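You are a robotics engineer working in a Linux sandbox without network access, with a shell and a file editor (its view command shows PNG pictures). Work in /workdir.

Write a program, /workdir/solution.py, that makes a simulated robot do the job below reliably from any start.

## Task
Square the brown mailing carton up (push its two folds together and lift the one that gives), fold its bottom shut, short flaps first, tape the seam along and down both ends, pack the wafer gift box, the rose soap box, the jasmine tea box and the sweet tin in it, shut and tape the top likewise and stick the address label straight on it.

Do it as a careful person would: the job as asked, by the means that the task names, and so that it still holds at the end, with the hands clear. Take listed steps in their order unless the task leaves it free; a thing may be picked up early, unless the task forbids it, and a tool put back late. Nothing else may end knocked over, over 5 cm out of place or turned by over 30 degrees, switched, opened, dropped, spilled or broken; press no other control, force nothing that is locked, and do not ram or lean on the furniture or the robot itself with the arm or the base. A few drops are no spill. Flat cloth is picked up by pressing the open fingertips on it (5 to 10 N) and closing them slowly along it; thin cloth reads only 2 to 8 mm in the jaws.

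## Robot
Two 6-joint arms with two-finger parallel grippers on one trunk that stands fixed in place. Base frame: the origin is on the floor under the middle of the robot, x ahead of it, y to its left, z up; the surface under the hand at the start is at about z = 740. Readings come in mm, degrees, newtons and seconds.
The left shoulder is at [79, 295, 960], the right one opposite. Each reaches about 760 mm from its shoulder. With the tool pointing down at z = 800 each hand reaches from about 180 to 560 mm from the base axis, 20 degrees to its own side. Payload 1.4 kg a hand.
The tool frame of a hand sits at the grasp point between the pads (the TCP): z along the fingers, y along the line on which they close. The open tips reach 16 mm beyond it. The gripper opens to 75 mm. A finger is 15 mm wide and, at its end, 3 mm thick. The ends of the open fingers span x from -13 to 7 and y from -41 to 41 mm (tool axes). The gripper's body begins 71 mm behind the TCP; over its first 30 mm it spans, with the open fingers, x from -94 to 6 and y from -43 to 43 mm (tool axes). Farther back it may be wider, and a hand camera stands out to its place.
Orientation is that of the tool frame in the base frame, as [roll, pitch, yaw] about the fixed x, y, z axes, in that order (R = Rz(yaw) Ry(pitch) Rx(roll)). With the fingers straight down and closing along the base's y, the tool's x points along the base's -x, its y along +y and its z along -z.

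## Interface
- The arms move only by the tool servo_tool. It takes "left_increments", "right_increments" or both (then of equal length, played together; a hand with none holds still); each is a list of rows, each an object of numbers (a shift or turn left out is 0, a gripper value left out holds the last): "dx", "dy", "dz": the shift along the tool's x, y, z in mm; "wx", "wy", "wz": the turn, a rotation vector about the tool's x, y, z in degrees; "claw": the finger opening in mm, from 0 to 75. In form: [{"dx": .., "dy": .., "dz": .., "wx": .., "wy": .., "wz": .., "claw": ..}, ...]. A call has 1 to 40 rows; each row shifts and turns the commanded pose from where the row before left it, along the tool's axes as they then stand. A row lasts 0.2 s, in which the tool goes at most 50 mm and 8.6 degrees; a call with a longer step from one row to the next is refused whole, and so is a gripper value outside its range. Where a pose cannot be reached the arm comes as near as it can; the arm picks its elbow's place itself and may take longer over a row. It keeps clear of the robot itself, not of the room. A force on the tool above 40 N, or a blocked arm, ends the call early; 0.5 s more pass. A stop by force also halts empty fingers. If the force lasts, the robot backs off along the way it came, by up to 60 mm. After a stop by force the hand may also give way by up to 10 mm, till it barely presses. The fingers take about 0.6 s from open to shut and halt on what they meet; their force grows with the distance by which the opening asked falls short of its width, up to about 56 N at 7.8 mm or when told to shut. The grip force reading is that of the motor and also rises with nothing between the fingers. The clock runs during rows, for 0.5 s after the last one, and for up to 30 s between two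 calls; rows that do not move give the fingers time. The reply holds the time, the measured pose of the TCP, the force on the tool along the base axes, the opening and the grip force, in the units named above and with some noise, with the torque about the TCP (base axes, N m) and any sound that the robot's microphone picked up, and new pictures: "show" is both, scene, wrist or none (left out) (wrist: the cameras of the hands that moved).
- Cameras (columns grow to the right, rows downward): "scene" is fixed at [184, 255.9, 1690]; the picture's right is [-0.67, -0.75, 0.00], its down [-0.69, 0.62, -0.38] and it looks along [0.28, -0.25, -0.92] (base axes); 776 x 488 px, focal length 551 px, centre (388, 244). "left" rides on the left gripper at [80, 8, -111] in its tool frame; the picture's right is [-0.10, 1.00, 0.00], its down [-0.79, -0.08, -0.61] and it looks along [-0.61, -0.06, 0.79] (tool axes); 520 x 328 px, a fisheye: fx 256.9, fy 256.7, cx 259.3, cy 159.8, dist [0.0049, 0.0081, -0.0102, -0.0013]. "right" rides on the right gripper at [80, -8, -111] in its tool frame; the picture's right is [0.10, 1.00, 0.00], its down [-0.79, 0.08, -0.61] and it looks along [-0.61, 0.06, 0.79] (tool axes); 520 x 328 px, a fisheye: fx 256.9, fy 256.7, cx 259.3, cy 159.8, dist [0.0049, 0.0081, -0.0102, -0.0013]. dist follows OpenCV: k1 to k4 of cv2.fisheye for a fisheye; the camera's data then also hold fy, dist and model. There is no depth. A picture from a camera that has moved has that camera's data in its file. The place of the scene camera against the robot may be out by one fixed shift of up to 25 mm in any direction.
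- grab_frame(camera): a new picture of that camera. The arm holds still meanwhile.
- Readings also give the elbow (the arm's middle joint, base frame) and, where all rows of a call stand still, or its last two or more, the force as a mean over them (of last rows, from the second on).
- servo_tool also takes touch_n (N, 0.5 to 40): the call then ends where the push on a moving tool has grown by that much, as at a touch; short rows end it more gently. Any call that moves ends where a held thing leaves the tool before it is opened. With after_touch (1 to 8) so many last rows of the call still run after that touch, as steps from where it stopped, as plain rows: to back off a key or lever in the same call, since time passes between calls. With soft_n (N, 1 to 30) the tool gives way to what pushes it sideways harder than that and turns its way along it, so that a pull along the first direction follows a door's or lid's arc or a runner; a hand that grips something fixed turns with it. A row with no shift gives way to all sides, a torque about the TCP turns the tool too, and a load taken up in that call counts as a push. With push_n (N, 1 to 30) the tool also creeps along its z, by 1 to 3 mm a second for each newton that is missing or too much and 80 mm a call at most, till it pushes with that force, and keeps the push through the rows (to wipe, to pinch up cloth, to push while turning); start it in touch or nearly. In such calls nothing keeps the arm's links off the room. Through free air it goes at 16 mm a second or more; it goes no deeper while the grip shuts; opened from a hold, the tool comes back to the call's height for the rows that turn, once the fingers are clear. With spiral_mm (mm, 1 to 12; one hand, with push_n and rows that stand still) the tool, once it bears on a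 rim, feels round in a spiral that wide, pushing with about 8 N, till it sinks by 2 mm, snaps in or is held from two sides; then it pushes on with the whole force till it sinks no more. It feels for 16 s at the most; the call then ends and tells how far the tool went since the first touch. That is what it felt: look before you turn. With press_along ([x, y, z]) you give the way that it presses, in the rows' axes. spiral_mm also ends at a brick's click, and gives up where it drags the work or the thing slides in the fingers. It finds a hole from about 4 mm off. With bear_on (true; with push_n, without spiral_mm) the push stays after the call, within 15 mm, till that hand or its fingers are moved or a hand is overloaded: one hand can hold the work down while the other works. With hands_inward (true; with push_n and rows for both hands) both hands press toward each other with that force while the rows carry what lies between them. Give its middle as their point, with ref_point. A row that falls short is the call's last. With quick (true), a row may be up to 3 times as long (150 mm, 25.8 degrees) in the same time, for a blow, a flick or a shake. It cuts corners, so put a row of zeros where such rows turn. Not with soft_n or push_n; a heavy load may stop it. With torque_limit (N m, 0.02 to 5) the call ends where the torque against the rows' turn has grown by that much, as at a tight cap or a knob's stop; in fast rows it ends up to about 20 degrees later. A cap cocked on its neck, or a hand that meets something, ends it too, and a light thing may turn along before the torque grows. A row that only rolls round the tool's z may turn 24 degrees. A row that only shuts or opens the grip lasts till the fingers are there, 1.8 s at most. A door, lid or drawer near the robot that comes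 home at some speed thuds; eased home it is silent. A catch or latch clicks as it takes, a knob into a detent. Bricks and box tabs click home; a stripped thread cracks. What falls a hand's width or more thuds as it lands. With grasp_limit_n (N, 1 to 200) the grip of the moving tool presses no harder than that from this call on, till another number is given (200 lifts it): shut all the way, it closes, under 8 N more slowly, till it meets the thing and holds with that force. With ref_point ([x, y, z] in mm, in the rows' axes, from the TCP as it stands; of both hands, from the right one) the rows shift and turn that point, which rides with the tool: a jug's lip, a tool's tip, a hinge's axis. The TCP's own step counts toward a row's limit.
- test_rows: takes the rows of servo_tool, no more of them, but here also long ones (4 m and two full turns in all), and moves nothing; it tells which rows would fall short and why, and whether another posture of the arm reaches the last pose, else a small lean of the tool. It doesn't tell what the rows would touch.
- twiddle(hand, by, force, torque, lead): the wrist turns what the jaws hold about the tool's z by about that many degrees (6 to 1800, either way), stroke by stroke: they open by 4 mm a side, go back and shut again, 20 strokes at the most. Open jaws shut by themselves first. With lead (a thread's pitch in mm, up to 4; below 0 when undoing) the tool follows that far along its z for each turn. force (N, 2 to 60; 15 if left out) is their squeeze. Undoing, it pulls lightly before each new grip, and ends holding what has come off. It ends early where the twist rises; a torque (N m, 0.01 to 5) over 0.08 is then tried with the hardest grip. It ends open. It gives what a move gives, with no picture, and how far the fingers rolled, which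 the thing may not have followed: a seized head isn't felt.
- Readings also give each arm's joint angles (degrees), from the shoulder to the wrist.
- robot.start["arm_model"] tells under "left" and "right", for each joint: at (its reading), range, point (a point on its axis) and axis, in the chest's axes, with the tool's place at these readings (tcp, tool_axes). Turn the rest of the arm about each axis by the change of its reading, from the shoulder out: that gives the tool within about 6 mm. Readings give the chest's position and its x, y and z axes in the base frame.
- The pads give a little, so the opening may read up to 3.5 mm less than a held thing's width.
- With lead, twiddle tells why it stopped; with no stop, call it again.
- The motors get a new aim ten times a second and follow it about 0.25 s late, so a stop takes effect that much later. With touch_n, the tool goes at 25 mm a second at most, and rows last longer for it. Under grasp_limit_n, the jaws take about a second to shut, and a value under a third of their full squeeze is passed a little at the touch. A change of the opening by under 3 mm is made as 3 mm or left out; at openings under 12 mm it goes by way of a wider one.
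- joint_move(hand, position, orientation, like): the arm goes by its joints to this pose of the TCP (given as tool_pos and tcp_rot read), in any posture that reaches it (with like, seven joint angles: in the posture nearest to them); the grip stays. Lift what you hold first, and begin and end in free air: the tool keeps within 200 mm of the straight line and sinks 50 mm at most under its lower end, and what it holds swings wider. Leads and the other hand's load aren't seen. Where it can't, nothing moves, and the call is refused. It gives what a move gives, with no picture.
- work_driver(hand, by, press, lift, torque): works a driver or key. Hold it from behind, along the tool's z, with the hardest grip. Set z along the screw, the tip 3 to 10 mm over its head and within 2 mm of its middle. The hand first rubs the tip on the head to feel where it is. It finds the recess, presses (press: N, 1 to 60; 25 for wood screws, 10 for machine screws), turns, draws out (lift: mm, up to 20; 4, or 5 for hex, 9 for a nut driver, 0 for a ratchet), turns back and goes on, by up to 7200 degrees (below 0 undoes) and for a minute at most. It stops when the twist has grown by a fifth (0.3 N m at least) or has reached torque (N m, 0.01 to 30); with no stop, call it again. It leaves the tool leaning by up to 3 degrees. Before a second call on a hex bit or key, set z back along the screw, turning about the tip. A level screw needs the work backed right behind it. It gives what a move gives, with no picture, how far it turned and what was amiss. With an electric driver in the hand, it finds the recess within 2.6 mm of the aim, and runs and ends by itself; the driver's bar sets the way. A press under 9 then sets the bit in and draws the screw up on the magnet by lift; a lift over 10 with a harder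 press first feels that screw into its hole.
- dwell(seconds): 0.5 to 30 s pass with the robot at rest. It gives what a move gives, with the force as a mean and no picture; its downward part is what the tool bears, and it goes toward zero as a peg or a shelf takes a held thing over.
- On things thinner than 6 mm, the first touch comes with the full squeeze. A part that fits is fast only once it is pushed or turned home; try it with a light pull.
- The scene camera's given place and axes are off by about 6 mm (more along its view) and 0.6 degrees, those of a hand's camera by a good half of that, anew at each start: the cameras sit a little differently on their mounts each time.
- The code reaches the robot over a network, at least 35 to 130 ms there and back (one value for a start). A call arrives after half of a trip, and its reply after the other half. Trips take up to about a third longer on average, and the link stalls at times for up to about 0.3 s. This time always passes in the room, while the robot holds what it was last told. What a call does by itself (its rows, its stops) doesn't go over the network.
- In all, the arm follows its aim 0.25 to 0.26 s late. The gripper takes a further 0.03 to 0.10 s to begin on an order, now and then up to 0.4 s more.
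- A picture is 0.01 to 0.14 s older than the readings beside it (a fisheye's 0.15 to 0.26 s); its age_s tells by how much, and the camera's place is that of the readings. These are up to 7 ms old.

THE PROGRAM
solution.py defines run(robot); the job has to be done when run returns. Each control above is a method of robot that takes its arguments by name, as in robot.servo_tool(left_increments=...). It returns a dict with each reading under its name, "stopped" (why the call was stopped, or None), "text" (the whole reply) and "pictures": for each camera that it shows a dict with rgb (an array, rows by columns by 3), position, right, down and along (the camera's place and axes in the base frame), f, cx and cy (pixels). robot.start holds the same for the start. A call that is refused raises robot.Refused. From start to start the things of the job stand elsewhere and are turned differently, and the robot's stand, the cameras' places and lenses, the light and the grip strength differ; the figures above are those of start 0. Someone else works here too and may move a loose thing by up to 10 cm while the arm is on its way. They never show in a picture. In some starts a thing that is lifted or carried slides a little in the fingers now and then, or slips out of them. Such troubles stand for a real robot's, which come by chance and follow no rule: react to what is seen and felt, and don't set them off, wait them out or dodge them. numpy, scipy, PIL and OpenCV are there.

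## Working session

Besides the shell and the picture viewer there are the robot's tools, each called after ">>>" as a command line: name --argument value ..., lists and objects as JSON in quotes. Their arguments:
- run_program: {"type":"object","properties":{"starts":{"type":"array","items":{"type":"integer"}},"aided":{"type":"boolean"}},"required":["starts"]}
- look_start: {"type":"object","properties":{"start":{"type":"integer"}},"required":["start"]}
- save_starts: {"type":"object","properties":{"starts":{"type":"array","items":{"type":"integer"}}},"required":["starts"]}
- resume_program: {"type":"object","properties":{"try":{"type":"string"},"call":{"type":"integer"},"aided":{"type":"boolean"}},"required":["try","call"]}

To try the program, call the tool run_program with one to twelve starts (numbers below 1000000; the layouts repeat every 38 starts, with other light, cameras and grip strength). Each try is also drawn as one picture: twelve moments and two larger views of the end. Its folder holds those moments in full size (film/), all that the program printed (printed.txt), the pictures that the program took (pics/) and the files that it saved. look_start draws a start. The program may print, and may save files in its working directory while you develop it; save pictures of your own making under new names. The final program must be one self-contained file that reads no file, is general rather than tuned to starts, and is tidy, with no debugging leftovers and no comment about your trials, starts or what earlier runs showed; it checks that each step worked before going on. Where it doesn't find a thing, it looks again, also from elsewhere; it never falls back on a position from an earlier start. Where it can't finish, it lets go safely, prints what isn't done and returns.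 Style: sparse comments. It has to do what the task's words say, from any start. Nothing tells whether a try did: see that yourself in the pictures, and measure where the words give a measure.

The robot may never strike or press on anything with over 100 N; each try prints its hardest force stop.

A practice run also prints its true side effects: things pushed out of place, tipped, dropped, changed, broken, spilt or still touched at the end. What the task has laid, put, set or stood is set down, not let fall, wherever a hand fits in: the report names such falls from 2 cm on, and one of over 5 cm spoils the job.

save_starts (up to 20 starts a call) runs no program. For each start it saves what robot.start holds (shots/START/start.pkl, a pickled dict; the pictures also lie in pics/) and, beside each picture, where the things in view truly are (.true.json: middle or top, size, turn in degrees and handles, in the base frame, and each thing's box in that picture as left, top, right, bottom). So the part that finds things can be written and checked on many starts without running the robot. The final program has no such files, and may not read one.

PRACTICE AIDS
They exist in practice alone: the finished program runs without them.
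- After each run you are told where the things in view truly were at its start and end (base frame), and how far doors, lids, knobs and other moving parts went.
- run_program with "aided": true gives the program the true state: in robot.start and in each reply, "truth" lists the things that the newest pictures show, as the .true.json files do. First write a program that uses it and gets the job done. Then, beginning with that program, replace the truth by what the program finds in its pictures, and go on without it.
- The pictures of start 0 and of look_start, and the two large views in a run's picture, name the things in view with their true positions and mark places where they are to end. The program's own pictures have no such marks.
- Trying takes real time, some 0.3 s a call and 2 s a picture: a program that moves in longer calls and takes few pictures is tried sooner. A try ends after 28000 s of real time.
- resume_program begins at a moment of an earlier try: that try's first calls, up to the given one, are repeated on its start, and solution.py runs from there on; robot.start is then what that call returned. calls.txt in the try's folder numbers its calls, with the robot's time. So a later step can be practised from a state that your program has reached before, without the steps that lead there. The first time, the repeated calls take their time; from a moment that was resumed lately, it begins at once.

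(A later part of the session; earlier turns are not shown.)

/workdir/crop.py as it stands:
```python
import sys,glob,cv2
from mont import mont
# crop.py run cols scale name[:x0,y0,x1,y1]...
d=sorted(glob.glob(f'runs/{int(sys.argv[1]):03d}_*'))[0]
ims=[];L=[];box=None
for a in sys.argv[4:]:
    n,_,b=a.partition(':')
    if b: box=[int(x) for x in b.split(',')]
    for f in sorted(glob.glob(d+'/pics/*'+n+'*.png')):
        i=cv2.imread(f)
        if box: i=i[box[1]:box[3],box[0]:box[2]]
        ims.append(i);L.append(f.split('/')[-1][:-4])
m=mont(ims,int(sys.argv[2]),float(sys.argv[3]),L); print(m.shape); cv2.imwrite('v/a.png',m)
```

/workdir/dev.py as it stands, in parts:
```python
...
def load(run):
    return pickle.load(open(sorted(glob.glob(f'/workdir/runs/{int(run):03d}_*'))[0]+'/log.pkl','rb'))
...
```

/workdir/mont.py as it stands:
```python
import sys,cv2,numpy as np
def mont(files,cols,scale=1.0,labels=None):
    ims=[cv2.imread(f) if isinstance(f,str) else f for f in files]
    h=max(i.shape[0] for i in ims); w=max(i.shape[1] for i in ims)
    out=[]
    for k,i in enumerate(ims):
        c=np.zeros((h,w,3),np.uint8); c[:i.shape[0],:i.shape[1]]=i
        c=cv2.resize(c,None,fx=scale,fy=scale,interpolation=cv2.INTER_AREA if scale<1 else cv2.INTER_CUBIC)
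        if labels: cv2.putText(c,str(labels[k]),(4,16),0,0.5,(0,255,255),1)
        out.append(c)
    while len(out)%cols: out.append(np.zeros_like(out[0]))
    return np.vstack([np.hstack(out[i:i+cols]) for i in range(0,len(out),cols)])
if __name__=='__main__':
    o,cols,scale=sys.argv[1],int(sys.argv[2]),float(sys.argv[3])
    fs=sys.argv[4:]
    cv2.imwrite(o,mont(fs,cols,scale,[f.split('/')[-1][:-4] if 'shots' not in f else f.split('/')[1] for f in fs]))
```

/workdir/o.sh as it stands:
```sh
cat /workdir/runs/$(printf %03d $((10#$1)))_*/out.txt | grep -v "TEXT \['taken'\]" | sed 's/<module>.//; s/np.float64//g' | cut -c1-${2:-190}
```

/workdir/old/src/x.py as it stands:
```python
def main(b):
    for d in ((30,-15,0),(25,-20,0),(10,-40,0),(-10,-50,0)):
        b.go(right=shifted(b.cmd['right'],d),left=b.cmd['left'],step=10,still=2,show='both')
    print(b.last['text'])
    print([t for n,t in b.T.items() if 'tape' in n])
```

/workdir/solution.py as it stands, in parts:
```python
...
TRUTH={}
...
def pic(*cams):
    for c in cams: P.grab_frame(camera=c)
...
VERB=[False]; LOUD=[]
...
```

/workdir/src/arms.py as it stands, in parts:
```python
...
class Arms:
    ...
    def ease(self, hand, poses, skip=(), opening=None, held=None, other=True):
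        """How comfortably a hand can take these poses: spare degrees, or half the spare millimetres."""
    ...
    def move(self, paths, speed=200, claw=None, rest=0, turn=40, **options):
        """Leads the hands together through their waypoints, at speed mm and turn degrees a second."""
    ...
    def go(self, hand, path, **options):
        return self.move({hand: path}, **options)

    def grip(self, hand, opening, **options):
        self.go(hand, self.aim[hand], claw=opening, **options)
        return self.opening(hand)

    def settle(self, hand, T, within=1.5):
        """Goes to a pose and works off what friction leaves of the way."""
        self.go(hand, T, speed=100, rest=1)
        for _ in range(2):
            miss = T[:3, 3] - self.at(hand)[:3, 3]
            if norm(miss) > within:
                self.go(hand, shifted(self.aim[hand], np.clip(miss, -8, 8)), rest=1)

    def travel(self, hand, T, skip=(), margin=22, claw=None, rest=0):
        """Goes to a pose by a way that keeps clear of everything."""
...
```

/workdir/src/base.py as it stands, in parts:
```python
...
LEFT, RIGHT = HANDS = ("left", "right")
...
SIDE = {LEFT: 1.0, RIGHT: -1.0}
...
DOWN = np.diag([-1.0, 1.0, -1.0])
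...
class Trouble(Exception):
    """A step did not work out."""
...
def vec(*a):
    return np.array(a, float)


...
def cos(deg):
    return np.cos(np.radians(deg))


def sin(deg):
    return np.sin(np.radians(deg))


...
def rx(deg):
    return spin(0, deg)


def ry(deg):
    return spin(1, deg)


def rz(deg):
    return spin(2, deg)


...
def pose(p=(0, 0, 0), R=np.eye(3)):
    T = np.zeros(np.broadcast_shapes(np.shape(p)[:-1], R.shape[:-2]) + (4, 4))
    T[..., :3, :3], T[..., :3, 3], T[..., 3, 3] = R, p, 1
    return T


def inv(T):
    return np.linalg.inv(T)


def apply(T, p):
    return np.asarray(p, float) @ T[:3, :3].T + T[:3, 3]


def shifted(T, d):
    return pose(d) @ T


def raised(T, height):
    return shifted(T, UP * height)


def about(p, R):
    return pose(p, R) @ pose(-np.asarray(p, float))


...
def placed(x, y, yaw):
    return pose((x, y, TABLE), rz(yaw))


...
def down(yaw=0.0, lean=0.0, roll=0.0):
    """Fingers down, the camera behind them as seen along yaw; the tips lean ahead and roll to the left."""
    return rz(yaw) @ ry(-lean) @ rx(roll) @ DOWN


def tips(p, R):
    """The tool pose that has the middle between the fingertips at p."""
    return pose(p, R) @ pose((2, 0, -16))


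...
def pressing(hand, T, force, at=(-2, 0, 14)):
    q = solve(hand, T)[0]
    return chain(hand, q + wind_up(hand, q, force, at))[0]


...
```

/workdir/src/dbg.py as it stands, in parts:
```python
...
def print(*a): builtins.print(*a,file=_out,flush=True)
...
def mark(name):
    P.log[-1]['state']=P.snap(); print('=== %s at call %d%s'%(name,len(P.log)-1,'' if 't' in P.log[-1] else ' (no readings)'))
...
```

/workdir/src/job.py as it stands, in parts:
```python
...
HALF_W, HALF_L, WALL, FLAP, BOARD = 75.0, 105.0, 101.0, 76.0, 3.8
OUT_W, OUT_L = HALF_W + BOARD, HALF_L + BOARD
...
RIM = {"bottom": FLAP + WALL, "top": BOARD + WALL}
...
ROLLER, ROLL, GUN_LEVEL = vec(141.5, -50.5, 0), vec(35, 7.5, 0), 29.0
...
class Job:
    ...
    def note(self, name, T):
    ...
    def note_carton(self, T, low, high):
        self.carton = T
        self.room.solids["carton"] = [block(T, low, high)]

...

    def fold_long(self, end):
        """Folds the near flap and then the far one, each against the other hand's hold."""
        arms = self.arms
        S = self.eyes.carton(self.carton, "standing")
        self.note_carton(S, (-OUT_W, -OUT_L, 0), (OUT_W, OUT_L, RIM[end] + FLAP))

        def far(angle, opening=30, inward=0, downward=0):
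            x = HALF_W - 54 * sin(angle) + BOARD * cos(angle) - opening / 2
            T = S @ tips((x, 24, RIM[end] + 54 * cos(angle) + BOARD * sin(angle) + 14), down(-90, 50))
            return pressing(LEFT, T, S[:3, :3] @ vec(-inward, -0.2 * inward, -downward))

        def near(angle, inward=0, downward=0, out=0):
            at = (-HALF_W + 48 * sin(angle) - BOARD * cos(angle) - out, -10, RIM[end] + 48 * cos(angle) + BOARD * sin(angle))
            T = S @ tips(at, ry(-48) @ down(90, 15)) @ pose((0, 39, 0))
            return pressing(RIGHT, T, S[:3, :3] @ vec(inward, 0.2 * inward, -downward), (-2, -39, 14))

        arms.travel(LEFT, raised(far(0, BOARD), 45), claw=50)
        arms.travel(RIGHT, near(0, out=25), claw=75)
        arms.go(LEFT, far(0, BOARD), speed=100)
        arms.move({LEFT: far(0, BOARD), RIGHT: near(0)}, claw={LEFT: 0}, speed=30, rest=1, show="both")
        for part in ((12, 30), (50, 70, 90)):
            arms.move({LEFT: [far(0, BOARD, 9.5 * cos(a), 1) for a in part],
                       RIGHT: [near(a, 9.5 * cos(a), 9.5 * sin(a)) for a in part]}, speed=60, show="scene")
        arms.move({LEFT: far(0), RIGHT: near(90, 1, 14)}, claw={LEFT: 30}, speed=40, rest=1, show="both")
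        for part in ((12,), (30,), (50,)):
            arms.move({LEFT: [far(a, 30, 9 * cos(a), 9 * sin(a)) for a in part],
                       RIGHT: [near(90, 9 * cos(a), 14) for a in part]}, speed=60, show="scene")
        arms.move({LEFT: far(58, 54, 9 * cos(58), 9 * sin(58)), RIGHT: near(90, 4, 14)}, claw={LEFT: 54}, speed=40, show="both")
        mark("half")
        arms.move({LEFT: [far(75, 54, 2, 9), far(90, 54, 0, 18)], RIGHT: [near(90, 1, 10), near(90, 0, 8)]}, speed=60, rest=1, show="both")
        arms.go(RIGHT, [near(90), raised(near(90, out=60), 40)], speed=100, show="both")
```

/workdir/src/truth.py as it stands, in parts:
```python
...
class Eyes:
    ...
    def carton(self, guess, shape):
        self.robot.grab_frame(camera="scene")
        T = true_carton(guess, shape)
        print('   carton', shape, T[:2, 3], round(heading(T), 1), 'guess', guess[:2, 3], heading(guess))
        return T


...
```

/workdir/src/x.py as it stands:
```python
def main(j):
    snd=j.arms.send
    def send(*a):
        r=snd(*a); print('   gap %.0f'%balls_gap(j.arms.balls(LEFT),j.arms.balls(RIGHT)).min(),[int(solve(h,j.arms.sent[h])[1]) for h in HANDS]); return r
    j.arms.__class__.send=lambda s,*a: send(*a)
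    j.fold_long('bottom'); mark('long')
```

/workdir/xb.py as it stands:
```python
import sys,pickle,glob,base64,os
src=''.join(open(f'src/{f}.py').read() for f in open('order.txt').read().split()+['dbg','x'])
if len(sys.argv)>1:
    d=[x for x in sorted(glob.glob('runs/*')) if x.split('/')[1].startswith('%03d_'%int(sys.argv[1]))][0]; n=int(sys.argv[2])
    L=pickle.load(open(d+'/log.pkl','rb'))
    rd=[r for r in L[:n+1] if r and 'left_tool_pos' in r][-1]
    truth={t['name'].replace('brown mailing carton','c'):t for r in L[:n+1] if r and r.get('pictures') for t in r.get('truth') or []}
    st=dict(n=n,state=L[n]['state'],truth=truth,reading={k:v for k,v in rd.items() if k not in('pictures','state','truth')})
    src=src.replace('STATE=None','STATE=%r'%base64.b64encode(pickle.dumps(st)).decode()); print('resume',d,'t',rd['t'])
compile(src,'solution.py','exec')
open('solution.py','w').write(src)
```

```bash
cd /workdir
python3 - <<'E'
s=open('src/job.py').read()
i=s.index('    def fold_long')
s=s[:i]+'''    def fold_long(self, end):
        """The left hand pinches the far flap and so steadies the carton while the right one folds the near flap."""
        arms = self.arms
        S = self.eyes.carton(self.carton, "standing")
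        self.note_carton(S, (-OUT_W, -OUT_L, 0), (OUT_W, OUT_L, RIM[end] + FLAP))

        def finger(h, angle, roll, opening, r=54, inward=0, downward=0):
            x, z = HALF_W - r * sin(angle) + BOARD * cos(angle), RIM[end] + r * cos(angle) + BOARD * sin(angle) + 8 * (h == LEFT)
            T = S @ pose((SIDE[h] * x, SIDE[h] * 24, z), ry(-roll)) @ tips((-SIDE[h] * opening / 2, 0, 6), down(-90 * SIDE[h], 50))
            return pressing(h, T, S[:3, :3] @ vec(-SIDE[h] * inward, -SIDE[h] * 0.3 * inward, -downward))

        def folding(h, angle, roll, opening, r, force=8.5):
            return finger(h, angle, roll, opening, r, force * cos(angle), force * sin(angle))

        start = {LEFT: finger(LEFT, 0, 0, BOARD), RIGHT: finger(RIGHT, 0, 15, BOARD)}
        for h in HANDS:
            arms.travel(h, raised(start[h], 45), claw=50)
        arms.move(start, speed=100)
        arms.move({LEFT: start[LEFT], RIGHT: finger(RIGHT, 0, 15, 30)}, claw={LEFT: 0, RIGHT: 30}, speed=30, rest=2, show="scene")
        for part in (((12, 10, 54), (30, 25, 54)), ((50, 38, 50), (70, 46, 45)), ((90, 52, 42), (90, 62, 42))):
            arms.move({LEFT: [finger(LEFT, b, b, BOARD, 54, 8.5 * cos(a)) for a, b, r in part],
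                       RIGHT: [folding(RIGHT, a, 15, 30, r) for a, b, r in part]}, speed=60, turn=25, show="scene")
        mark("rolled")
        pic("left", "right")
        arms.go(LEFT, [folding(LEFT, 62, 50, 24, 54, 6), folding(LEFT, 65, 20, 24, 54, 8)], claw=24, speed=80, show="both")
        arms.go(LEFT, [folding(LEFT, 68, 10, 60, 52, 8), folding(LEFT, 75, 0, 60, 48, 8)], claw=60, speed=60, show="scene")
        arms.go(LEFT, folding(LEFT, 90, 0, 60, 45, 12), speed=60, rest=20, show="both")
        arms.go(RIGHT, [finger(RIGHT, 90, 15, 30, 42), shifted(finger(RIGHT, 90, 15, 30, 42), S[:3, :3] @ vec(0, -80, 60))], speed=100, show="both")
'''
open('src/job.py','w').write(s)
E
python3 xb.py 34 42 && python3 dry.py 35
```

```text
resume runs/034_start35 t 87.4
   carton standing [427.9 -65.9] 22.1 guess [427.9 -65.9] 22.131149863368947
   gap 84 [36, 36]
   gap 111 [36, 8]
   gap 111 [54, 10]
   gap 124 [54, 11]
   gap 30 [71, 10]
   gap 41 [55, 12]
   gap 42 [45, 13]
=== rolled at call 50
   gap 54 [63, 13]
   gap 55 [63, 13]
   gap 75 [63, 13]
   gap 156 [63, 0]
=== long at call 56
=== end at call 56

['#56 dry/fold_long r t 113.6 [ 464 -186  995] e [12 -3 -4] F [ 1.7 -1.   0.8] op 30.0']
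```

>>> resume_program --try "034_start35" --call 42 --aided true

```text
start 35: the program ran to its end; ended at 115 s after 14 calls; force stops 0; side effects: parcel back bottom is still touched; parcel front bottom is still touched; picture: runs/037_start35/film.png
truly, at the start (base frame, mm): wafer gift box middle [528.0, 251.0, 757.0], turned 78.0 degrees; brown mailing carton inside top [383.0, 0.0, 818.0], turned -94.0 degrees; rose soap box middle [658.0, -63.0, 755.0], turned 145.0 degrees; jasmine tea box middle [656.0, 37.0, 759.0], turned -59.0 degrees; sweet tin middle [623.0, -199.0, 757.0], turned 97.0 degrees; address label middle [377.0, 256.0, 815.0], turned -94.0 degrees; brown mailing carton back bottom flap middle [328.0, -146.0, 751.0], turned to 0.0 degrees (shut 90.0, open 0.0); brown mailing carton back wall middle [416.0, -153.0, 751.0], turned to 178.0 degrees (shut 90.0, open 0.0); brown mailing carton front bottom flap middle [339.0, 3.0, 742.0], turned to 0.0 degrees (shut 90.0, open 0.0); brown mailing carton left bottom flap middle [345.0, 33.0, 748.0], turned to 0.0 degrees (shut 90.0, open 0.0); brown mailing carton left wall middle [430.0, 27.0, 748.0], turned to 2.0 degrees (shut 90.0, open 0.0); label feeder middle [403.0, 254.0, 777.0], turned -94.0 degrees; brown mailing carton back top flap middle [505.0, -160.0, 751.0], turned to 0.0 degrees (shut 90.0, open 0.0); brown mailing carton front top flap middle [516.0, -10.0, 742.0], turned to 0.0 degrees (shut 90.0, open 0.0); brown mailing carton left top flap middle [515.0, 20.0, 748.0], turned to 0.0 degrees (shut 90.0, open 0.0); red tape gun middle [411.0, -414.0, 769.0], turned 6.0 degrees
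truly, at the end (base frame, mm): brown mailing carton middle [328.0, -91.0, 866.0], turned -74.0 degrees; wafer gift box middle [528.0, 251.0, 757.0], turned 78.0 degrees; brown mailing carton inside top [401.0, -69.0, 911.0], turned -74.0 degrees; rose soap box middle [658.0, -63.0, 755.0], turned 145.0 degrees; jasmine tea box middle [656.0, 37.0, 759.0], turned -59.0 degrees; sweet tin middle [623.0, -199.0, 757.0], turned 97.0 degrees; address label middle [377.0, 256.0, 815.0], turned -94.0 degrees; brown mailing carton left bottom flap middle [382.0, -3.0, 914.0], turned to 89.4 degrees (shut 90.0, open 0.0); brown mailing carton back bottom flap middle [441.0, -58.0, 930.0], turned to 69.8 degrees (shut 90.0, open 0.0); brown mailing carton front bottom flap middle [364.0, -80.0, 920.0], turned to 85.6 degrees (shut 90.0, open 0.0); brown mailing carton left wall middle [371.0, 33.0, 866.0], turned to 90.0 degrees (shut 90.0, open 0.0); brown mailing carton right bottom flap middle [420.0, -135.0, 914.0], turned to 89.4 degrees (shut 90.0, open 0.0); brown mailing carton back wall middle [475.0, -48.0, 866.0], turned to 90.0 degrees (shut 90.0, open 0.0); brown mailing carton right wall middle [431.0, -172.0, 866.0], turned to 90.0 degrees (shut 90.0, open 0.0); brown mailing carton left top flap middle [372.0, 33.0, 782.0], turned to 1.2 degrees (shut 90.0, open 0.0); brown mailing carton back top flap middle [475.0, -48.0, 778.0], turned to 0.0 degrees (shut 90.0, open 0.0)
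truly, parts that move: brown mailing carton back bottom flap turns from 90 (shut) to 0 (open) degrees: 0 at the start, -9 to 71.5 on the way, 69.8 at the end; brown mailing carton back wall turns from 90 (shut) to 0 (open) degrees: 178 at the start, 89.9 to 178 on the way, 90 at the end; brown mailing carton front bottom flap turns from 90 (shut) to 0 (open) degrees: 0 at the start, -1.4 to 90.3 on the way, 85.6 at the end; brown mailing carton left bottom flap turns from 90 (shut) to 0 (open) degrees: 0 at the start, 0 to 148.2 on the way, 89.4 at the end; brown mailing carton left wall turns from 90 (shut) to 0 (open) degrees: 2 at the start, 2 to 90.1 on the way, 90 at the end; brown mailing carton back top flap turns from 90 (shut) to 0 (open) degrees: 0 at the start, 0 to 3.3 on the way, 0 at the end; brown mailing carton front top flap turns from 90 (shut) to 0 (open) degrees: 0 at the start, -3.3 to 3.6 on the way, 2.6 at the end; brown mailing carton left top flap turns from 90 (shut) to 0 (open) degrees: 0 at the start, 0 to 1.2 on the way, 1.2 at the end
```

```bash
cd /workdir && ./o.sh 37 170 | grep -v gap; ls runs/037*/pics | grep png | tr '\n' ' '
```

```text
    T bbf=-9 bw=92 fbf=-1 ftf=1 lbf=88 ltf=1 lw=88 rbf=88 rtf=0 rw=88 c [336 -81 866] -73.0 90;
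    T bbf=-9 bw=92 fbf=-1 ftf=1 lbf=88 ltf=1 lw=88 rbf=88 rtf=0 rw=88 c [336 -81 866] -73.0 90;
   carton standing [410.  -60.7] 16.8 guess [427.9 -65.9] 22.131149863368947
#44 fold_long/travel l t 90.5 [ 473   -3 1041] e [0 0 2] F [ 2.3 -1.7  1.3] op 49.6
#45 fold_long/travel r t 93.6 [ 343 -119 1032] e [0 1 1] F [2.1 0.2 1.3] op 49.6
#46 fold_long l t 94.9 [473  -4 990] e [ 0 -2 -3] F [-0.4  0.5 -0.2] op 49.6
#46 fold_long r t 94.9 [ 344 -120  987] e [0 0 1] F [ 0.7 -0.3  0.5] op 49.6
#47 fold_long l t 96.5 [473  -4 991] e [ 0 -1 -3] F [-1.   0.2  0. ] op 2.5
#47 fold_long r t 96.5 [ 353 -118  988] e [-2 -1 -1] F [-2.5  0.  -1.1] op 29.7
    T bbf=-5 btf=1 bw=92 fbf=0 ftf=0 lbf=88 ltf=1 lw=87 rbf=88 rw=87 c [334 -87 866] -71.0 90; c inside [406 -61 911] -71.0 ;
#48 fold_long l t 99.2 [441 -17 993] e [36 21 13] F [6.5 1.6 3.4] op 2.5
#48 fold_long r t 99.2 [ 382 -107  982] e [-32  -3  -2] F [-6.4 -3.2  4. ] op 30.0
    T bbf=20 btf=1 fbf=33 ftf=0 lbf=88 ltf=1 lw=87 rbf=88 rw=87 c [334 -87 868] -71.0 90; c inside [406 -61 913] -71.0 ;
#49 fold_long l t 101.4 [422 -24 982] e [ 9  5 11] F [ 1.3 -2.4  4.8] op 2.5
#49 fold_long r t 101.4 [ 395 -107  949] e [-6  7 20] F [-1.9 -0.8  6.2] op 29.7
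    T bbf=41 btf=3 fbf=73 ftf=-1 lbf=88 ltf=1 lw=89 rbf=88 rtf=0 rw=89 c [332 -89 866] -73.0 90;
#50 fold_long l t 103.0 [412 -24 967] e [-1 -4  8] F [-1.4 -1.7  4.5] op 2.5
#50 fold_long r t 103.0 [ 395 -107  935] e [10 14 29] F [0.1 0.3 8.6] op 29.4
    T bbf=58 fbf=90 ftf=-3 lbf=90 ltf=1 lw=90 rbf=90 rtf=0 rw=90 c [335 -89 866] -74.0 90; c inside [408 -67 911] -74.0 ;
=== rolled at call 50
    T bbf=58 bw=89 fbf=90 ftf=-3 lbf=90 lw=90 rbf=90 rtf=0 rw=90 c [335 -89 866] -74.0 90; c inside [408 -67 911] -74.0 ;
    T bbf=58 bw=89 fbf=90 ftf=-3 lbf=90 lw=90 rbf=90 rtf=0 rw=90 c [335 -89 866] -74.0 90; c inside [408 -67 911] -74.0 ;
#53 fold_long l t 106.0 [404 -31 962] e [ 39 -24  56] F [2.7 0.  5.6] op 23.8
    T bbf=61 bw=89 fbf=90 ftf=2 lbf=90 lw=90 rbf=90 rtf=0 rw=90 c [327 -91 866] -74.0 90; c inside [400 -70 911] -74.0 ;
#54 fold_long l t 107.5 [397 -31 960] e [ 33 -25  51] F [ 0.1 -0.1  6.7] op 59.9
    T bbf=64 bw=89 fbf=90 ftf=2 lbf=90 lw=90 rbf=90 rtf=0 rw=90 c [327 -91 866] -74.0 90; c inside [401 -70 911] -74.0 ;
#55 fold_long l t 112.9 [409 -19 946] e [ 48 -34  70] F [ 1.4  0.1 11.6] op 60.2
    T bbf=71 bw=89 fbf=90 ftf=2 lbf=90 ltf=1 lw=90 rbf=90 rw=90 c [327 -91 866] -74.0 90; c inside [401 -70 911] -74.0 ;
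#56 fold_long r t 115.4 [ 421 -180  998] e [-2  0 -1] F [-2.   0.7 -1. ] op 29.7
    T bbf=69 btf=0 bw=90 fbf=85 lbf=89 ltf=1 lw=90 rbf=89 rw=90 c [328 -91 866] -74.0 90; c inside [401 -69 911] -74.0 ;
=== long at call 56
=== end at call 56
060_scene.png 061_scene.png 066_scene.png 067_scene.png 068_scene.png 069_scene.png 070_left.png 071_right.png 072_left.png 072_scene.png 073_scene.png 074_left.png 074_scene.png 075_right.png 075_scene.png 
```

```bash
cd /workdir && ls old; grep -n "def gunpose" -A8 old/*.py | head -30; for r in 013 017 019; do echo == $r; awk '/^def main/,0' runs/${r}_*/solution.py | cut -c1-220 | head -40; done
```

```text
src
xb.py
== 013
def main(b):
    G2=G@pose((35,7.5,0),rz(50))@pose((-35,-7.5,0))
    H=G2@pose((-55,-17.3,0),DOWN)
    b.go(right=[shifted(H,(0,0,40))],left=pose((330,200,950),DOWN))
    b.go(right=H,step=10,still=2)
    b.go(right=H,claw=60,still=2,show='scene')
    b.go(right=shifted(H,(0,0,70)))
    grip=pose((-50,-17.3,0),rz(180)@DOWN)
    H=G2@grip
    b.go(right=b.swing('right',shifted(H,(0,0,70))),still=2,show='wrist')
    b.go(right=H,step=20,still=2)
    b.go(right=H,claw=0,still=3,show='wrist')
    b.go(right=shifted(H,(0,0,100)),step=20)
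    m=rz(105)[:,0]
    b.go(right=b.swing('right',gunpose((470,-220,820),m,60)@grip),still=4,show='both')
    b.pic('left')
== 017
def main(b):
    b.go(right=b.cmd['right']@pose((0,0,-70)),left=shifted(b.cmd['left'],(-50,0,100)),claw=60)
    g0=pose((-55,-17.3,0),DOWN)
    b.go(right=[shifted(b.cmd['right'],(0,0,20)),shifted(b.cmd['right'],(-40,-220,20))])
    A=pose((400,-290,950),down(0,10))
    b.go(right=b.swing('right',A))
    b.go(left=b.swing('left',pose((400,150,1080),down(-60,40))))
    b.go(left=b.swing('left',look('left',apply(A,(-10,0,-60)),down(-80,40),400)),still=3,show='both')
    b.go(left=b.swing('left',pose((400,150,1080),down(-60,40))))
    b.go(right=b.swing('right',shifted(G@g0,(0,0,150))))
    b.go(right=G@g0,still=2); b.go(right=G@g0,claw=0,still=3)
    G2=shifted(G@pose((35,7.5,0),rz(65))@pose((-35,-7.5,0)),(-50,20,0))
    b.go(right=[carry(shifted(G,(0,0,25)),g0),carry(shifted(G2,(0,0,25)),g0),carry(G2,g0),G2@g0],step=15,still=1)
    b.go(right=G2@g0,claw=60,still=2)
    b.go(right=shifted(G2@g0,(0,0,70)))
    H=G2@grip
    b.go(right=b.swing('right',shifted(H,(0,0,70))))
    b.go(right=H,step=20,still=2)
    b.go(right=H,claw=0,still=3)
    Lp=C@pose((-10,-103,222),down(0,20))
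    b.go(left=b.swing('left',pose((330,150,1050),down(-14,30))))
    b.go(left=pose(Lp[:3,3]+(-10,0,70),down(-14,30)),right=carry(shifted(G2,(0,0,96)),grip),still=2,show='both')
    b.go(left=Lp,step=20,still=2)
    b.go(left=Lp,claw=0,still=3,show='both')
== 019
def main(b):
    def rep(C): 
        G=b.at('right')@inv(grip); print('   roller',apply(inv(C)@G,ROL),'centre',G[:3,3],'axis',G[:3,2]*100,b.last['right_torque'])
    L=b.cmd['left']; L2=lean_on('left',L,(L[:3,3],C[:3,:3]@vec(0,-5,-9)))
    b.go(right=at(C,-20,-20,50),left=L)
    b.go(right=at(C,-20,3,50),left=L,step=10,still=2); rep(C)
    b.go(right=at(C,-20,5,50,(0,11,0)),left=L2,step=10,still=5,show='both'); rep(C)
    b.go(right=at(C,30,5,50,(0,11,0)),left=L2,step=8,still=2,show='both'); rep(C)
    b.go(right=at(C,30,-30,50),left=L,step=8,still=2,show='both'); rep(C)
    b.go(right=[at(C,120,-30,50),at(W,-70,-25,136)])
    b.go(right=at(W,-70,3,136),step=10,still=2,show='both'); rep(W)
    L2=lean_on('left',L,(L[:3,3],W[:3,:3]@vec(0,-4,-9)))
    b.go(right=at(W,-70,5,138,(0,7,0)),left=L2,step=10,still=5,show='both'); rep(W)
    b.go(right=at(W,-30,5,122,(0,7,0)),left=L2,step=8,still=2,show='both'); rep(W)
    b.go(right=at(W,-30,-30,122),left=L,step=8,still=2,show='both'); rep(W)
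    print([t for n,t in b.T.items() if 'tape' in n])
```

```bash
cd /workdir && ls runs/019*/pics runs/019*/film runs/012*/pics | grep -v json | tr '\n' ' '
```

```text
runs/012_start35/pics: 000_left.png 000_right.png 000_scene.png 001_right.png 001_scene.png 002_right.png 003_right.png 005_right.png 007_right.png 008_right.png 010_right.png 011_right.png 011_scene.png  runs/019_start0/film: 00_103s.png 01_109s.png 02_117s.png 03_123s.png 04_125s.png 05_128s.png 06_128s.png 07_131s.png 08_133s.png 09_134s.png 10_137s.png 11_137s.png  runs/019_start0/pics: 086_left.png 086_right.png 086_scene.png 089_left.png 089_right.png 089_scene.png 090_left.png 090_right.png 090_scene.png 091_left.png 091_right.png 091_scene.png 093_right.png 093_scene.png 094_left.png 094_right.png 094_scene.png 095_left.png 095_right.png 095_scene.png 096_left.png 096_right.png 096_scene.png 
```

```bash
cd /workdir && grep -n "def gunpose" -A6 old/src/*.py | head -20; grep -n "CAM\b\|def look" -A3 old/src/*.py | head -30; python3 - <<'E'
import cv2,glob
from mont import mont
fs=['runs/012_start35/pics/003_right.png','runs/012_start35/pics/005_right.png','runs/012_start35/pics/007_right.png']+sorted(glob.glob('runs/013*/pics/*_left.png'))[-1:]+['runs/019_start0/pics/089_right.png','runs/019_start0/pics/091_right.png']
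cv2.imwrite('v/a.png',mont([cv2.imread(f) for f in fs],2,1,[f[5:8]+f[-14:-4] for f in fs]))
E
```

```text
old/src/xbot.py:86:def gunpose(p,m,a):
old/src/xbot.py-87-    c,s=np.cos(np.radians(a)),np.sin(np.radians(a))
old/src/xbot.py-88-    x=-m*c-UP*s; y=-m*s+UP*c
old/src/xbot.py-89-    return pose(p,np.column_stack([x,y,np.cross(x,y)]))@pose(-ROL)
old/src/xbot.py-90-KP=vec(80,80,80,10,10,10)
old/src/xbot.py-91-def lean_on(h,T,*loads):
old/src/xbot.py-92-    """loads: (point in base, force that the tool shall exert)"""
old/src/xbot.py:80:CAM={'right':pose((80,-8,-111),np.column_stack([unit((.1,1,0)),unit((-.79,.08,-.61)),unit((-.61,.06,.79))])),
old/src/xbot.py-81-     'left':pose((80,8,-111),np.column_stack([unit((-.1,1,0)),unit((-.79,-.08,-.61)),unit((-.61,-.06,.79))]))}
old/src/xbot.py:82:def look(h,target,R,dist):
old/src/xbot.py:83:    c=np.asarray(target)-R@CAM[h][:3,2]*dist
old/src/xbot.py:84:    return pose(c-R@CAM[h][:3,3],R)
old/src/xbot.py-85-ROL=vec(141.5,-50.5,0)
old/src/xbot.py-86-def gunpose(p,m,a):
old/src/xbot.py-87-    c,s=np.cos(np.radians(a)),np.sin(np.radians(a))
```

View /workdir/v/a.png

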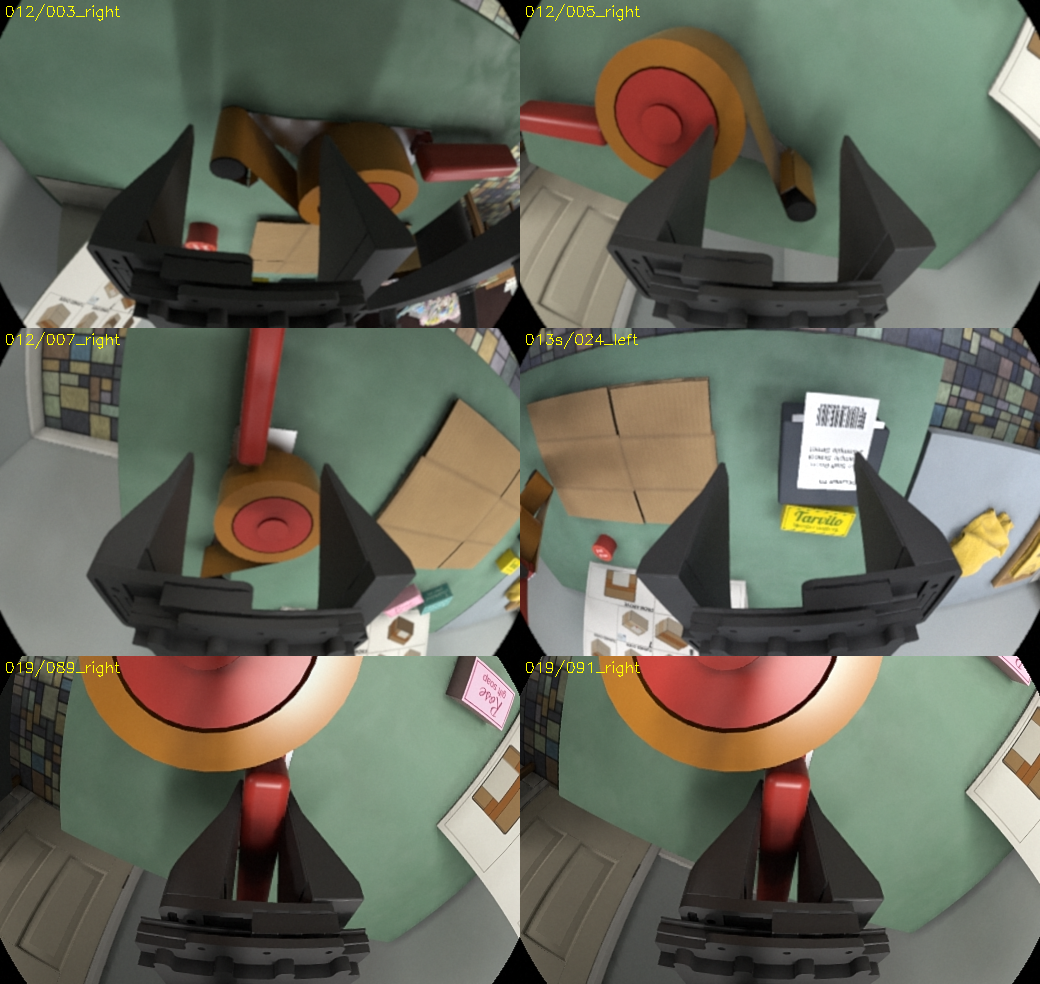

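```bash
cd /workdir
python3 - <<'E'
s=open('src/job.py').read()
i=s.index('        mark("rolled")')
s=s[:i]+'''        mark("rolled")
        self.finish_long(S, end)

    def finish_long(self, S, end):
        arms = self.arms

        def finger(h, angle, roll, opening, r=54, inward=0, downward=0):
            x, z = HALF_W - r * sin(angle) + BOARD * cos(angle), RIM[end] + r * cos(angle) + BOARD * sin(angle) + 8 * (h == LEFT)
            T = S @ pose((SIDE[h] * x, SIDE[h] * 24, z), ry(-roll)) @ tips((-SIDE[h] * opening / 2, 0, 6), down(-90 * SIDE[h], 50))
            return pressing(h, T, S[:3, :3] @ vec(-SIDE[h] * inward, -SIDE[h] * 0.3 * inward, -downward))

        def folding(h, angle, roll, opening, r, force=8.5):
            return finger(h, angle, roll, opening, r, force * cos(angle), force * sin(angle))

        arms.go(LEFT, [folding(LEFT, 62, 50, 32, 58, 6), folding(LEFT, 65, 20, 32, 58, 9)], claw=32, speed=80, show="scene")
        arms.go(LEFT, [folding(LEFT, 75, 0, 32, 58, 11), folding(LEFT, 90, 0, 32, 58, 13)], speed=60, rest=20, show="both")
        arms.go(RIGHT, [finger(RIGHT, 90, 15, 30, 42), shifted(finger(RIGHT, 90, 15, 30, 42), S[:3, :3] @ vec(0, -80, 60))], speed=100, show="both")
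        self.note_carton(S, (-OUT_W, -OUT_L, 0), (OUT_W, OUT_L, RIM[end] + BOARD))

    def gun_load(self, grip):
        balls = vec((141.5, -50.5, 14, 14), (141.5, -50.5, -14, 14), (115, -35, -15, 16), (35, 7.5, 0, 30), (-140, -17, 0, 18), (-105, -17, 0, 18),
                    *[(35 + 30 * cos(a), 7.5 + 30 * sin(a), 0, 28) for a in range(0, 360, 60)])
        balls[:, :3] = apply(inv(grip), balls[:, :3])
        return dict(balls=balls, weight=4.5, middle=apply(inv(grip), (15, 0, 0)))

    def fetch_gun(self):
        arms = self.arms
        G = raised(self.things["gun"], GUN_LEVEL)
        plain = pose((-55, -17.3, 0), DOWN)
        arms.travel(RIGHT, raised(G @ plain, 70), claw=60)
        arms.settle(RIGHT, G @ plain)
        arms.grip(RIGHT, 0)
        G2 = G @ about(ROLL, rz(60))
        arms.load[RIGHT] = self.gun_load(plain)
        arms.go(RIGHT, [raised(G @ plain, 25), raised(G2 @ plain, 25), G2 @ plain], speed=80, rest=1)
        arms.load[RIGHT] = None
        arms.go(RIGHT, G2 @ plain, rest=1)
        arms.grip(RIGHT, 60)
        arms.go(RIGHT, raised(G2 @ plain, 70), show="scene")
        self.note("gun", raised(G2, -GUN_LEVEL))
        self.gun_grip = grip = pose((-52, -17.3, 0), rz(180) @ DOWN)
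        arms.travel(RIGHT, raised(G2 @ grip, 70), claw=60)
        arms.settle(RIGHT, G2 @ grip)
        arms.grip(RIGHT, 0, show="wrist")
        arms.load[RIGHT] = self.gun_load(grip)
        del self.room.solids["gun"]
        arms.go(RIGHT, raised(G2 @ grip, 100), speed=100, show="both")


def gun_at(S, y, z, angle, x=0):
    """The gun upright over the seam with its roller's axle at y, z and its handle raised by angle."""
    return S @ pose((x, y, z), rx(angle) @ np.array([[0, 0, -1], [-1, 0, 0], [0, 1, 0.0]])) @ pose(-ROLLER)
'''
open('src/job.py','w').write(s)
open('src/x.py','w').write('''def main(j):
    arms=j.arms
    S=placed(408,-69,16)
    j.finish_long(S,'bottom'); mark('long')
    if min(TRUTH['c back bottom flap']['now'],TRUTH['c front bottom flap']['now'])<80: raise Trouble("the flaps are open")
    j.fetch_gun(); mark('gun')
    S=j.eyes.carton(S,'standing'); j.note_carton(S, (-OUT_W, -OUT_L, 0), (OUT_W, OUT_L, 181))
    VERB[0]=True
    for y,z,a in ((-160,130,82),(-121,130,82),(-121,180,75),(-109,193,60),(-60,193,55)):
        arms.ease(RIGHT,gun_at(S,y,z,a)@pose((-52,-17.3,0),ry(7)@rz(180)@DOWN),('carton',))
    VERB[0]=False
    arms.travel(RIGHT,gun_at(S,-160,130,82)@pose((-52,-17.3,0),ry(7)@rz(180)@DOWN),rest=2)
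    arms.move(dict(arms.aim),show='both')
''')
E
python3 xb.py 37 50 && python3 dry.py 35
```

```text
resume runs/037_start35 t 103.0
=== long at call 53
DRY the flaps are open
=== gun at call 68
   carton standing [408. -69.] 16.0 guess [408. -69.] 16.0
      ease right 22: spare 22 at 0 [  6 -17 152 -52  79  -6]; robot 76 at [ 0 45]; other 190
      ease right 21: spare 21 at 0 [ 16 -17 152 -51  89  -8]; robot 76 at [ 0 45]; other 153
      ease right 30: spare 30 at 0 [ 23 -23 144 -37  95 -15]; robot 74 at [ 0 45]; other 151
      ease right 33: spare 33 at 0 [ 39 -18 141 -38 109 -32]; robot 75 at [ 0 45]; other 97
      ease right 11: spare 37 at 0 [ 51  -9 136 -43 121 -38]; robot 78 at [ 0 45]; other 32
=== end at call 71

['#71 <module>/dry r t 145.8 [ 453 -234 1137] e [-1 -5 70] F [0.1 0.3 8.6] op 0.0']
```

>>> resume_program --try "037_start35" --call 50 --aided true

```text
start 35: the program ran to its end; ended at 148 s after 20 calls; force stops 0; side effects: parcel back bottom is still touched; parcel front bottom is still touched; pc gun is still touched; picture: runs/038_start35/film.png
truly, at the start (base frame, mm): wafer gift box middle [528.0, 251.0, 757.0], turned 78.0 degrees; brown mailing carton inside top [383.0, 0.0, 818.0], turned -94.0 degrees; rose soap box middle [658.0, -63.0, 755.0], turned 145.0 degrees; jasmine tea box middle [656.0, 37.0, 759.0], turned -59.0 degrees; sweet tin middle [623.0, -199.0, 757.0], turned 97.0 degrees; address label middle [377.0, 256.0, 815.0], turned -94.0 degrees; brown mailing carton back bottom flap middle [328.0, -146.0, 751.0], turned to 0.0 degrees (shut 90.0, open 0.0); brown mailing carton back wall middle [416.0, -153.0, 751.0], turned to 178.0 degrees (shut 90.0, open 0.0); brown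 mailing carton front bottom flap middle [339.0, 3.0, 742.0], turned to 0.0 degrees (shut 90.0, open 0.0); brown mailing carton left bottom flap middle [345.0, 33.0, 748.0], turned to 0.0 degrees (shut 90.0, open 0.0); brown mailing carton left wall middle [430.0, 27.0, 748.0], turned to 2.0 degrees (shut 90.0, open 0.0); label feeder middle [403.0, 254.0, 777.0], turned -94.0 degrees; brown mailing carton back top flap middle [505.0, -160.0, 751.0], turned to 0.0 degrees (shut 90.0, open 0.0); brown mailing carton front top flap middle [516.0, -10.0, 742.0], turned to 0.0 degrees (shut 90.0, open 0.0); brown mailing carton left top flap middle [515.0, 20.0, 748.0], turned to 0.0 degrees (shut 90.0, open 0.0); red tape gun middle [411.0, -414.0, 769.0], turned 6.0 degrees
truly, at the end (base frame, mm): brown mailing carton middle [328.0, -91.0, 866.0], turned -74.0 degrees; wafer gift box middle [528.0, 251.0, 757.0], turned 78.0 degrees; brown mailing carton inside top [402.0, -69.0, 911.0], turned -74.0 degrees; rose soap box middle [658.0, -63.0, 755.0], turned 145.0 degrees; jasmine tea box middle [656.0, 37.0, 759.0], turned -59.0 degrees; sweet tin middle [623.0, -199.0, 757.0], turned 97.0 degrees; address label middle [377.0, 256.0, 815.0], turned -94.0 degrees; brown mailing carton left bottom flap middle [383.0, -3.0, 913.0], turned to 90.3 degrees (shut 90.0, open 0.0); brown mailing carton back bottom flap middle [439.0, -57.0, 917.0], turned to 90.3 degrees (shut 90.0, open 0.0); brown mailing carton front bottom flap middle [365.0, -80.0, 918.0], turned to 88.9 degrees (shut 90.0, open 0.0); red tape gun middle [462.0, -252.0, 1018.0], turned -33.0 degrees; brown mailing carton left wall middle [372.0, 34.0, 866.0], turned to 90.2 degrees (shut 90.0, open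 0.0); brown mailing carton back wall middle [475.0, -47.0, 866.0], turned to 89.8 degrees (shut 90.0, open 0.0); brown mailing carton right bottom flap middle [421.0, -135.0, 913.0], turned to 90.3 degrees (shut 90.0, open 0.0); brown mailing carton left top flap middle [372.0, 33.0, 782.0], turned to 1.2 degrees (shut 90.0, open 0.0); brown mailing carton right wall middle [432.0, -171.0, 866.0], turned to 90.2 degrees (shut 90.0, open 0.0)
truly, parts that move: brown mailing carton back bottom flap turns from 90 (shut) to 0 (open) degrees: 0 at the start, -9 to 90.3 on the way, 90.3 at the end; brown mailing carton back wall turns from 90 (shut) to 0 (open) degrees: 178 at the start, 89.8 to 178 on the way, 89.8 at the end; brown mailing carton front bottom flap turns from 90 (shut) to 0 (open) degrees: 0 at the start, -1.4 to 90.3 on the way, 88.9 at the end; brown mailing carton left bottom flap turns from 90 (shut) to 0 (open) degrees: 0 at the start, 0 to 148.2 on the way, 90.3 at the end; brown mailing carton left wall turns from 90 (shut) to 0 (open) degrees: 2 at the start, 2 to 90.2 on the way, 90.2 at the end; brown mailing carton back top flap turns from 90 (shut) to 0 (open) degrees: 0 at the start, 0 to 1.6 on the way, 0.5 at the end; brown mailing carton front top flap turns from 90 (shut) to 0 (open) degrees: 0 at the start, -3.3 to 4.1 on the way, 2.4 at the end; brown mailing carton left top flap turns from 90 (shut) to 0 (open) degrees: 0 at the start, 0 to 1.2 on the way, 1.2 at the end
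```

```bash
cd /workdir && ./o.sh 38 190 | grep -v gap; ls runs/038*/pics | grep png | tr '\n' ' '
```

```text
    T bbf=58 fbf=90 ftf=-3 lbf=90 ltf=1 lw=90 rbf=90 rtf=0 rw=90 c [335 -89 866] -74.0 90; c inside [408 -67 911] -74.0 ;
#51 finish_long l t 105.7 [395 -36 955] e [ 44 -21  54] F [ 2.2 -0.2  6.8] op 31.9
    T bbf=71 fbf=90 ftf=4 lbf=90 ltf=1 lw=90 rbf=90 rtf=0 rw=90 c [325 -91 866] -74.0 90;
#52 finish_long l t 111.6 [398 -27 941] e [ 41 -39  70] F [ 0.2 -0.2 13.2] op 31.4
    T bbf=90 bw=89 fbf=90 ftf=2 lbf=90 ltf=1 lw=90 rbf=90 rw=90 c [327 -91 866] -74.0 90; c inside [401 -69 911] -74.0 ;
#53 finish_long r t 113.6 [ 417 -188  998] e [-2  1 -1] F [-3.3  0.3 -1.1] op 29.7
    T bbf=90 btf=0 bw=89 fbf=89 lbf=90 ltf=1 lw=90 rbf=90 rw=90 c [328 -91 866] -74.0 90; c inside [402 -69 911] -74.0 ;
=== long at call 53
#54 fetch_gun/travel r t 117.5 [ 360 -435  840] e [2 2 2] F [-2.8  1.2  0.8] op 59.6
#55 fetch_gun/settle r t 119.2 [ 359 -437  773] e [1 0 4] F [-0.1  0.   1.2] op 59.6
#56 fetch_gun/settle r t 120.2 [ 358 -436  771] e [0 1 6] F [-1.   0.4  3.1] op 59.6
#57 fetch_gun/settle r t 121.3 [ 357 -436  771] e [-1  2  7] F [-2.6  0.5  4.1] op 59.6
#58 fetch_gun/grip r t 122.5 [ 359 -438  770] e [1 0 6] F [-2.3  0.7  3.1] op 21.8
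#59 fetch_gun r t 126.0 [ 434 -496  774] e [ 3 -1  5] F [ 3.3 -1.1 -4.4] op 21.8
#60 fetch_gun r t 127.0 [ 432 -496  771] e [ 1 -1  2] F [0.6 0.8 0.4] op 21.8
#61 fetch_gun/grip r t 128.5 [ 434 -497  772] e [ 2 -1  3] F [ 0.1 -0.1 -0.3] op 59.9
#62 fetch_gun r t 129.6 [ 431 -494  838] e [ 0  1 -1] F [ 0.2 -0.4 -0.5] op 59.9
    T bbf=90 bw=89 fbf=88 lbf=90 ltf=1 lw=90 rbf=90 rw=90 c [328 -91 866] -74.0 90; c inside [402 -69 911] -74.0 ; red tape [ 440 -434  769] 67.0 0;
#63 fetch_gun/travel r t 135.1 [ 433 -491  841] e [1 1 2] F [-0.6  1.5  1.1] op 59.9
#64 fetch_gun/settle r t 136.7 [ 435 -493  773] e [3 0 4] F [0.5 0.2 0.3] op 59.9
#65 fetch_gun/settle r t 137.8 [ 432 -492  769] e [2 0 4] F [0.4 0.3 0.2] op 59.9
#66 fetch_gun/grip r t 139.1 [ 433 -492  768] e [3 0 3] F [0.3 0.4 0. ] op 21.8
    T bbf=90 bw=89 fbf=88 lbf=90 ltf=1 lw=90 rbf=90 rw=90 c [328 -91 866] -74.0 90; c inside [402 -69 911] -74.0 ; red tape [ 438 -433  769] 67.0 0;
#67 fetch_gun r t 140.9 [ 434 -492  868] e [ 2  0 -1] F [ 4.3 -2.3 -5. ] op 21.8
    T bbf=90 bw=89 fbf=88 lbf=90 ltf=1 lw=90 rbf=90 rw=90 c [328 -91 866] -74.0 90; c inside [402 -69 911] -74.0 ; red tape [ 439 -436  868] 67.0 0;
=== gun at call 67
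    T bbf=90 bw=89 fbf=88 lbf=90 ltf=1 lw=90 rbf=90 rw=90 c [328 -91 866] -74.0 90; c inside [402 -69 911] -74.0 ; red tape [ 439 -436  868] 67.0 0;
   carton standing [401.8 -68.7] 16.3 guess [408. -69.] 16.0
      ease right 21: spare 21 at 0 [  6 -18 153 -51  79  -6]; robot 76 at [ 0 45]; other 156
      ease right 20: spare 20 at 0 [ 16 -19 153 -51  89  -8]; robot 75 at [ 0 45]; other 121
      ease right 29: spare 29 at 0 [ 23 -24 144 -36  95 -15]; robot 73 at [ 0 45]; other 112
      ease right 29: spare 32 at 0 [ 39 -20 142 -38 109 -32]; robot 75 at [ 0 45]; other 68
      ease right 0: spare 36 at 0 [ 52 -10 137 -43 122 -38]; robot 78 at [ 0 45]; other 11
#69 travel r t 146.9 [ 450 -229 1072] e [ 2 -1  5] F [ 1.6 -0.4 -3.5] op 21.8
#70 _run_code/l t 147.8 [398 -28 941] e [ 41 -39  70] F [-0.2 -0.3 12.8] op 31.6
#70 _run_code/r t 147.8 [ 450 -229 1072] e [ 2 -1  5] F [ 0.9 -0.1 -3.9] op 21.8
    T bbf=90 bw=89 fbf=88 lbf=90 ltf=1 lw=90 rbf=90 rw=90 c [328 -91 866] -74.0 90; c inside [402 -69 911] -74.0 ; red tape [ 462 -252 1018] -33.0 97;
=== end at call 70
071_scene.png 072_scene.png 073_left.png 073_scene.png 074_right.png 074_scene.png 085_scene.png 090_right.png 091_right.png 091_scene.png 092_scene.png 094_left.png 094_right.png 094_scene.png 
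```

```bash
cd /workdir && python3 crop.py 38 2 1 073_left 074_right 094_left 094_scene:200,50,720,378; python3 - <<'E'
from dev import *
L=load(38); r=L[70]
print([t for t in r['truth'] if 'gun' in t['name']])
print(gun_at(placed(401.8,-68.7,16.3),-160,130,82)[:3,3])
E
```

```text
(656, 1040, 3)
[{'name': 'red tape gun', 'centre': [462.0, -252.0, 1018.0], 'size': [307.0, 125.0, 58.0], 'yaw': -33.0, 'tilt': 97, 'foot_top_z': [854.0, 1181.0], 'handles': [[442.0, -226.0, 1107.0]], 'call': 70}]
[ 455.2 -251.4 1017.2]
```

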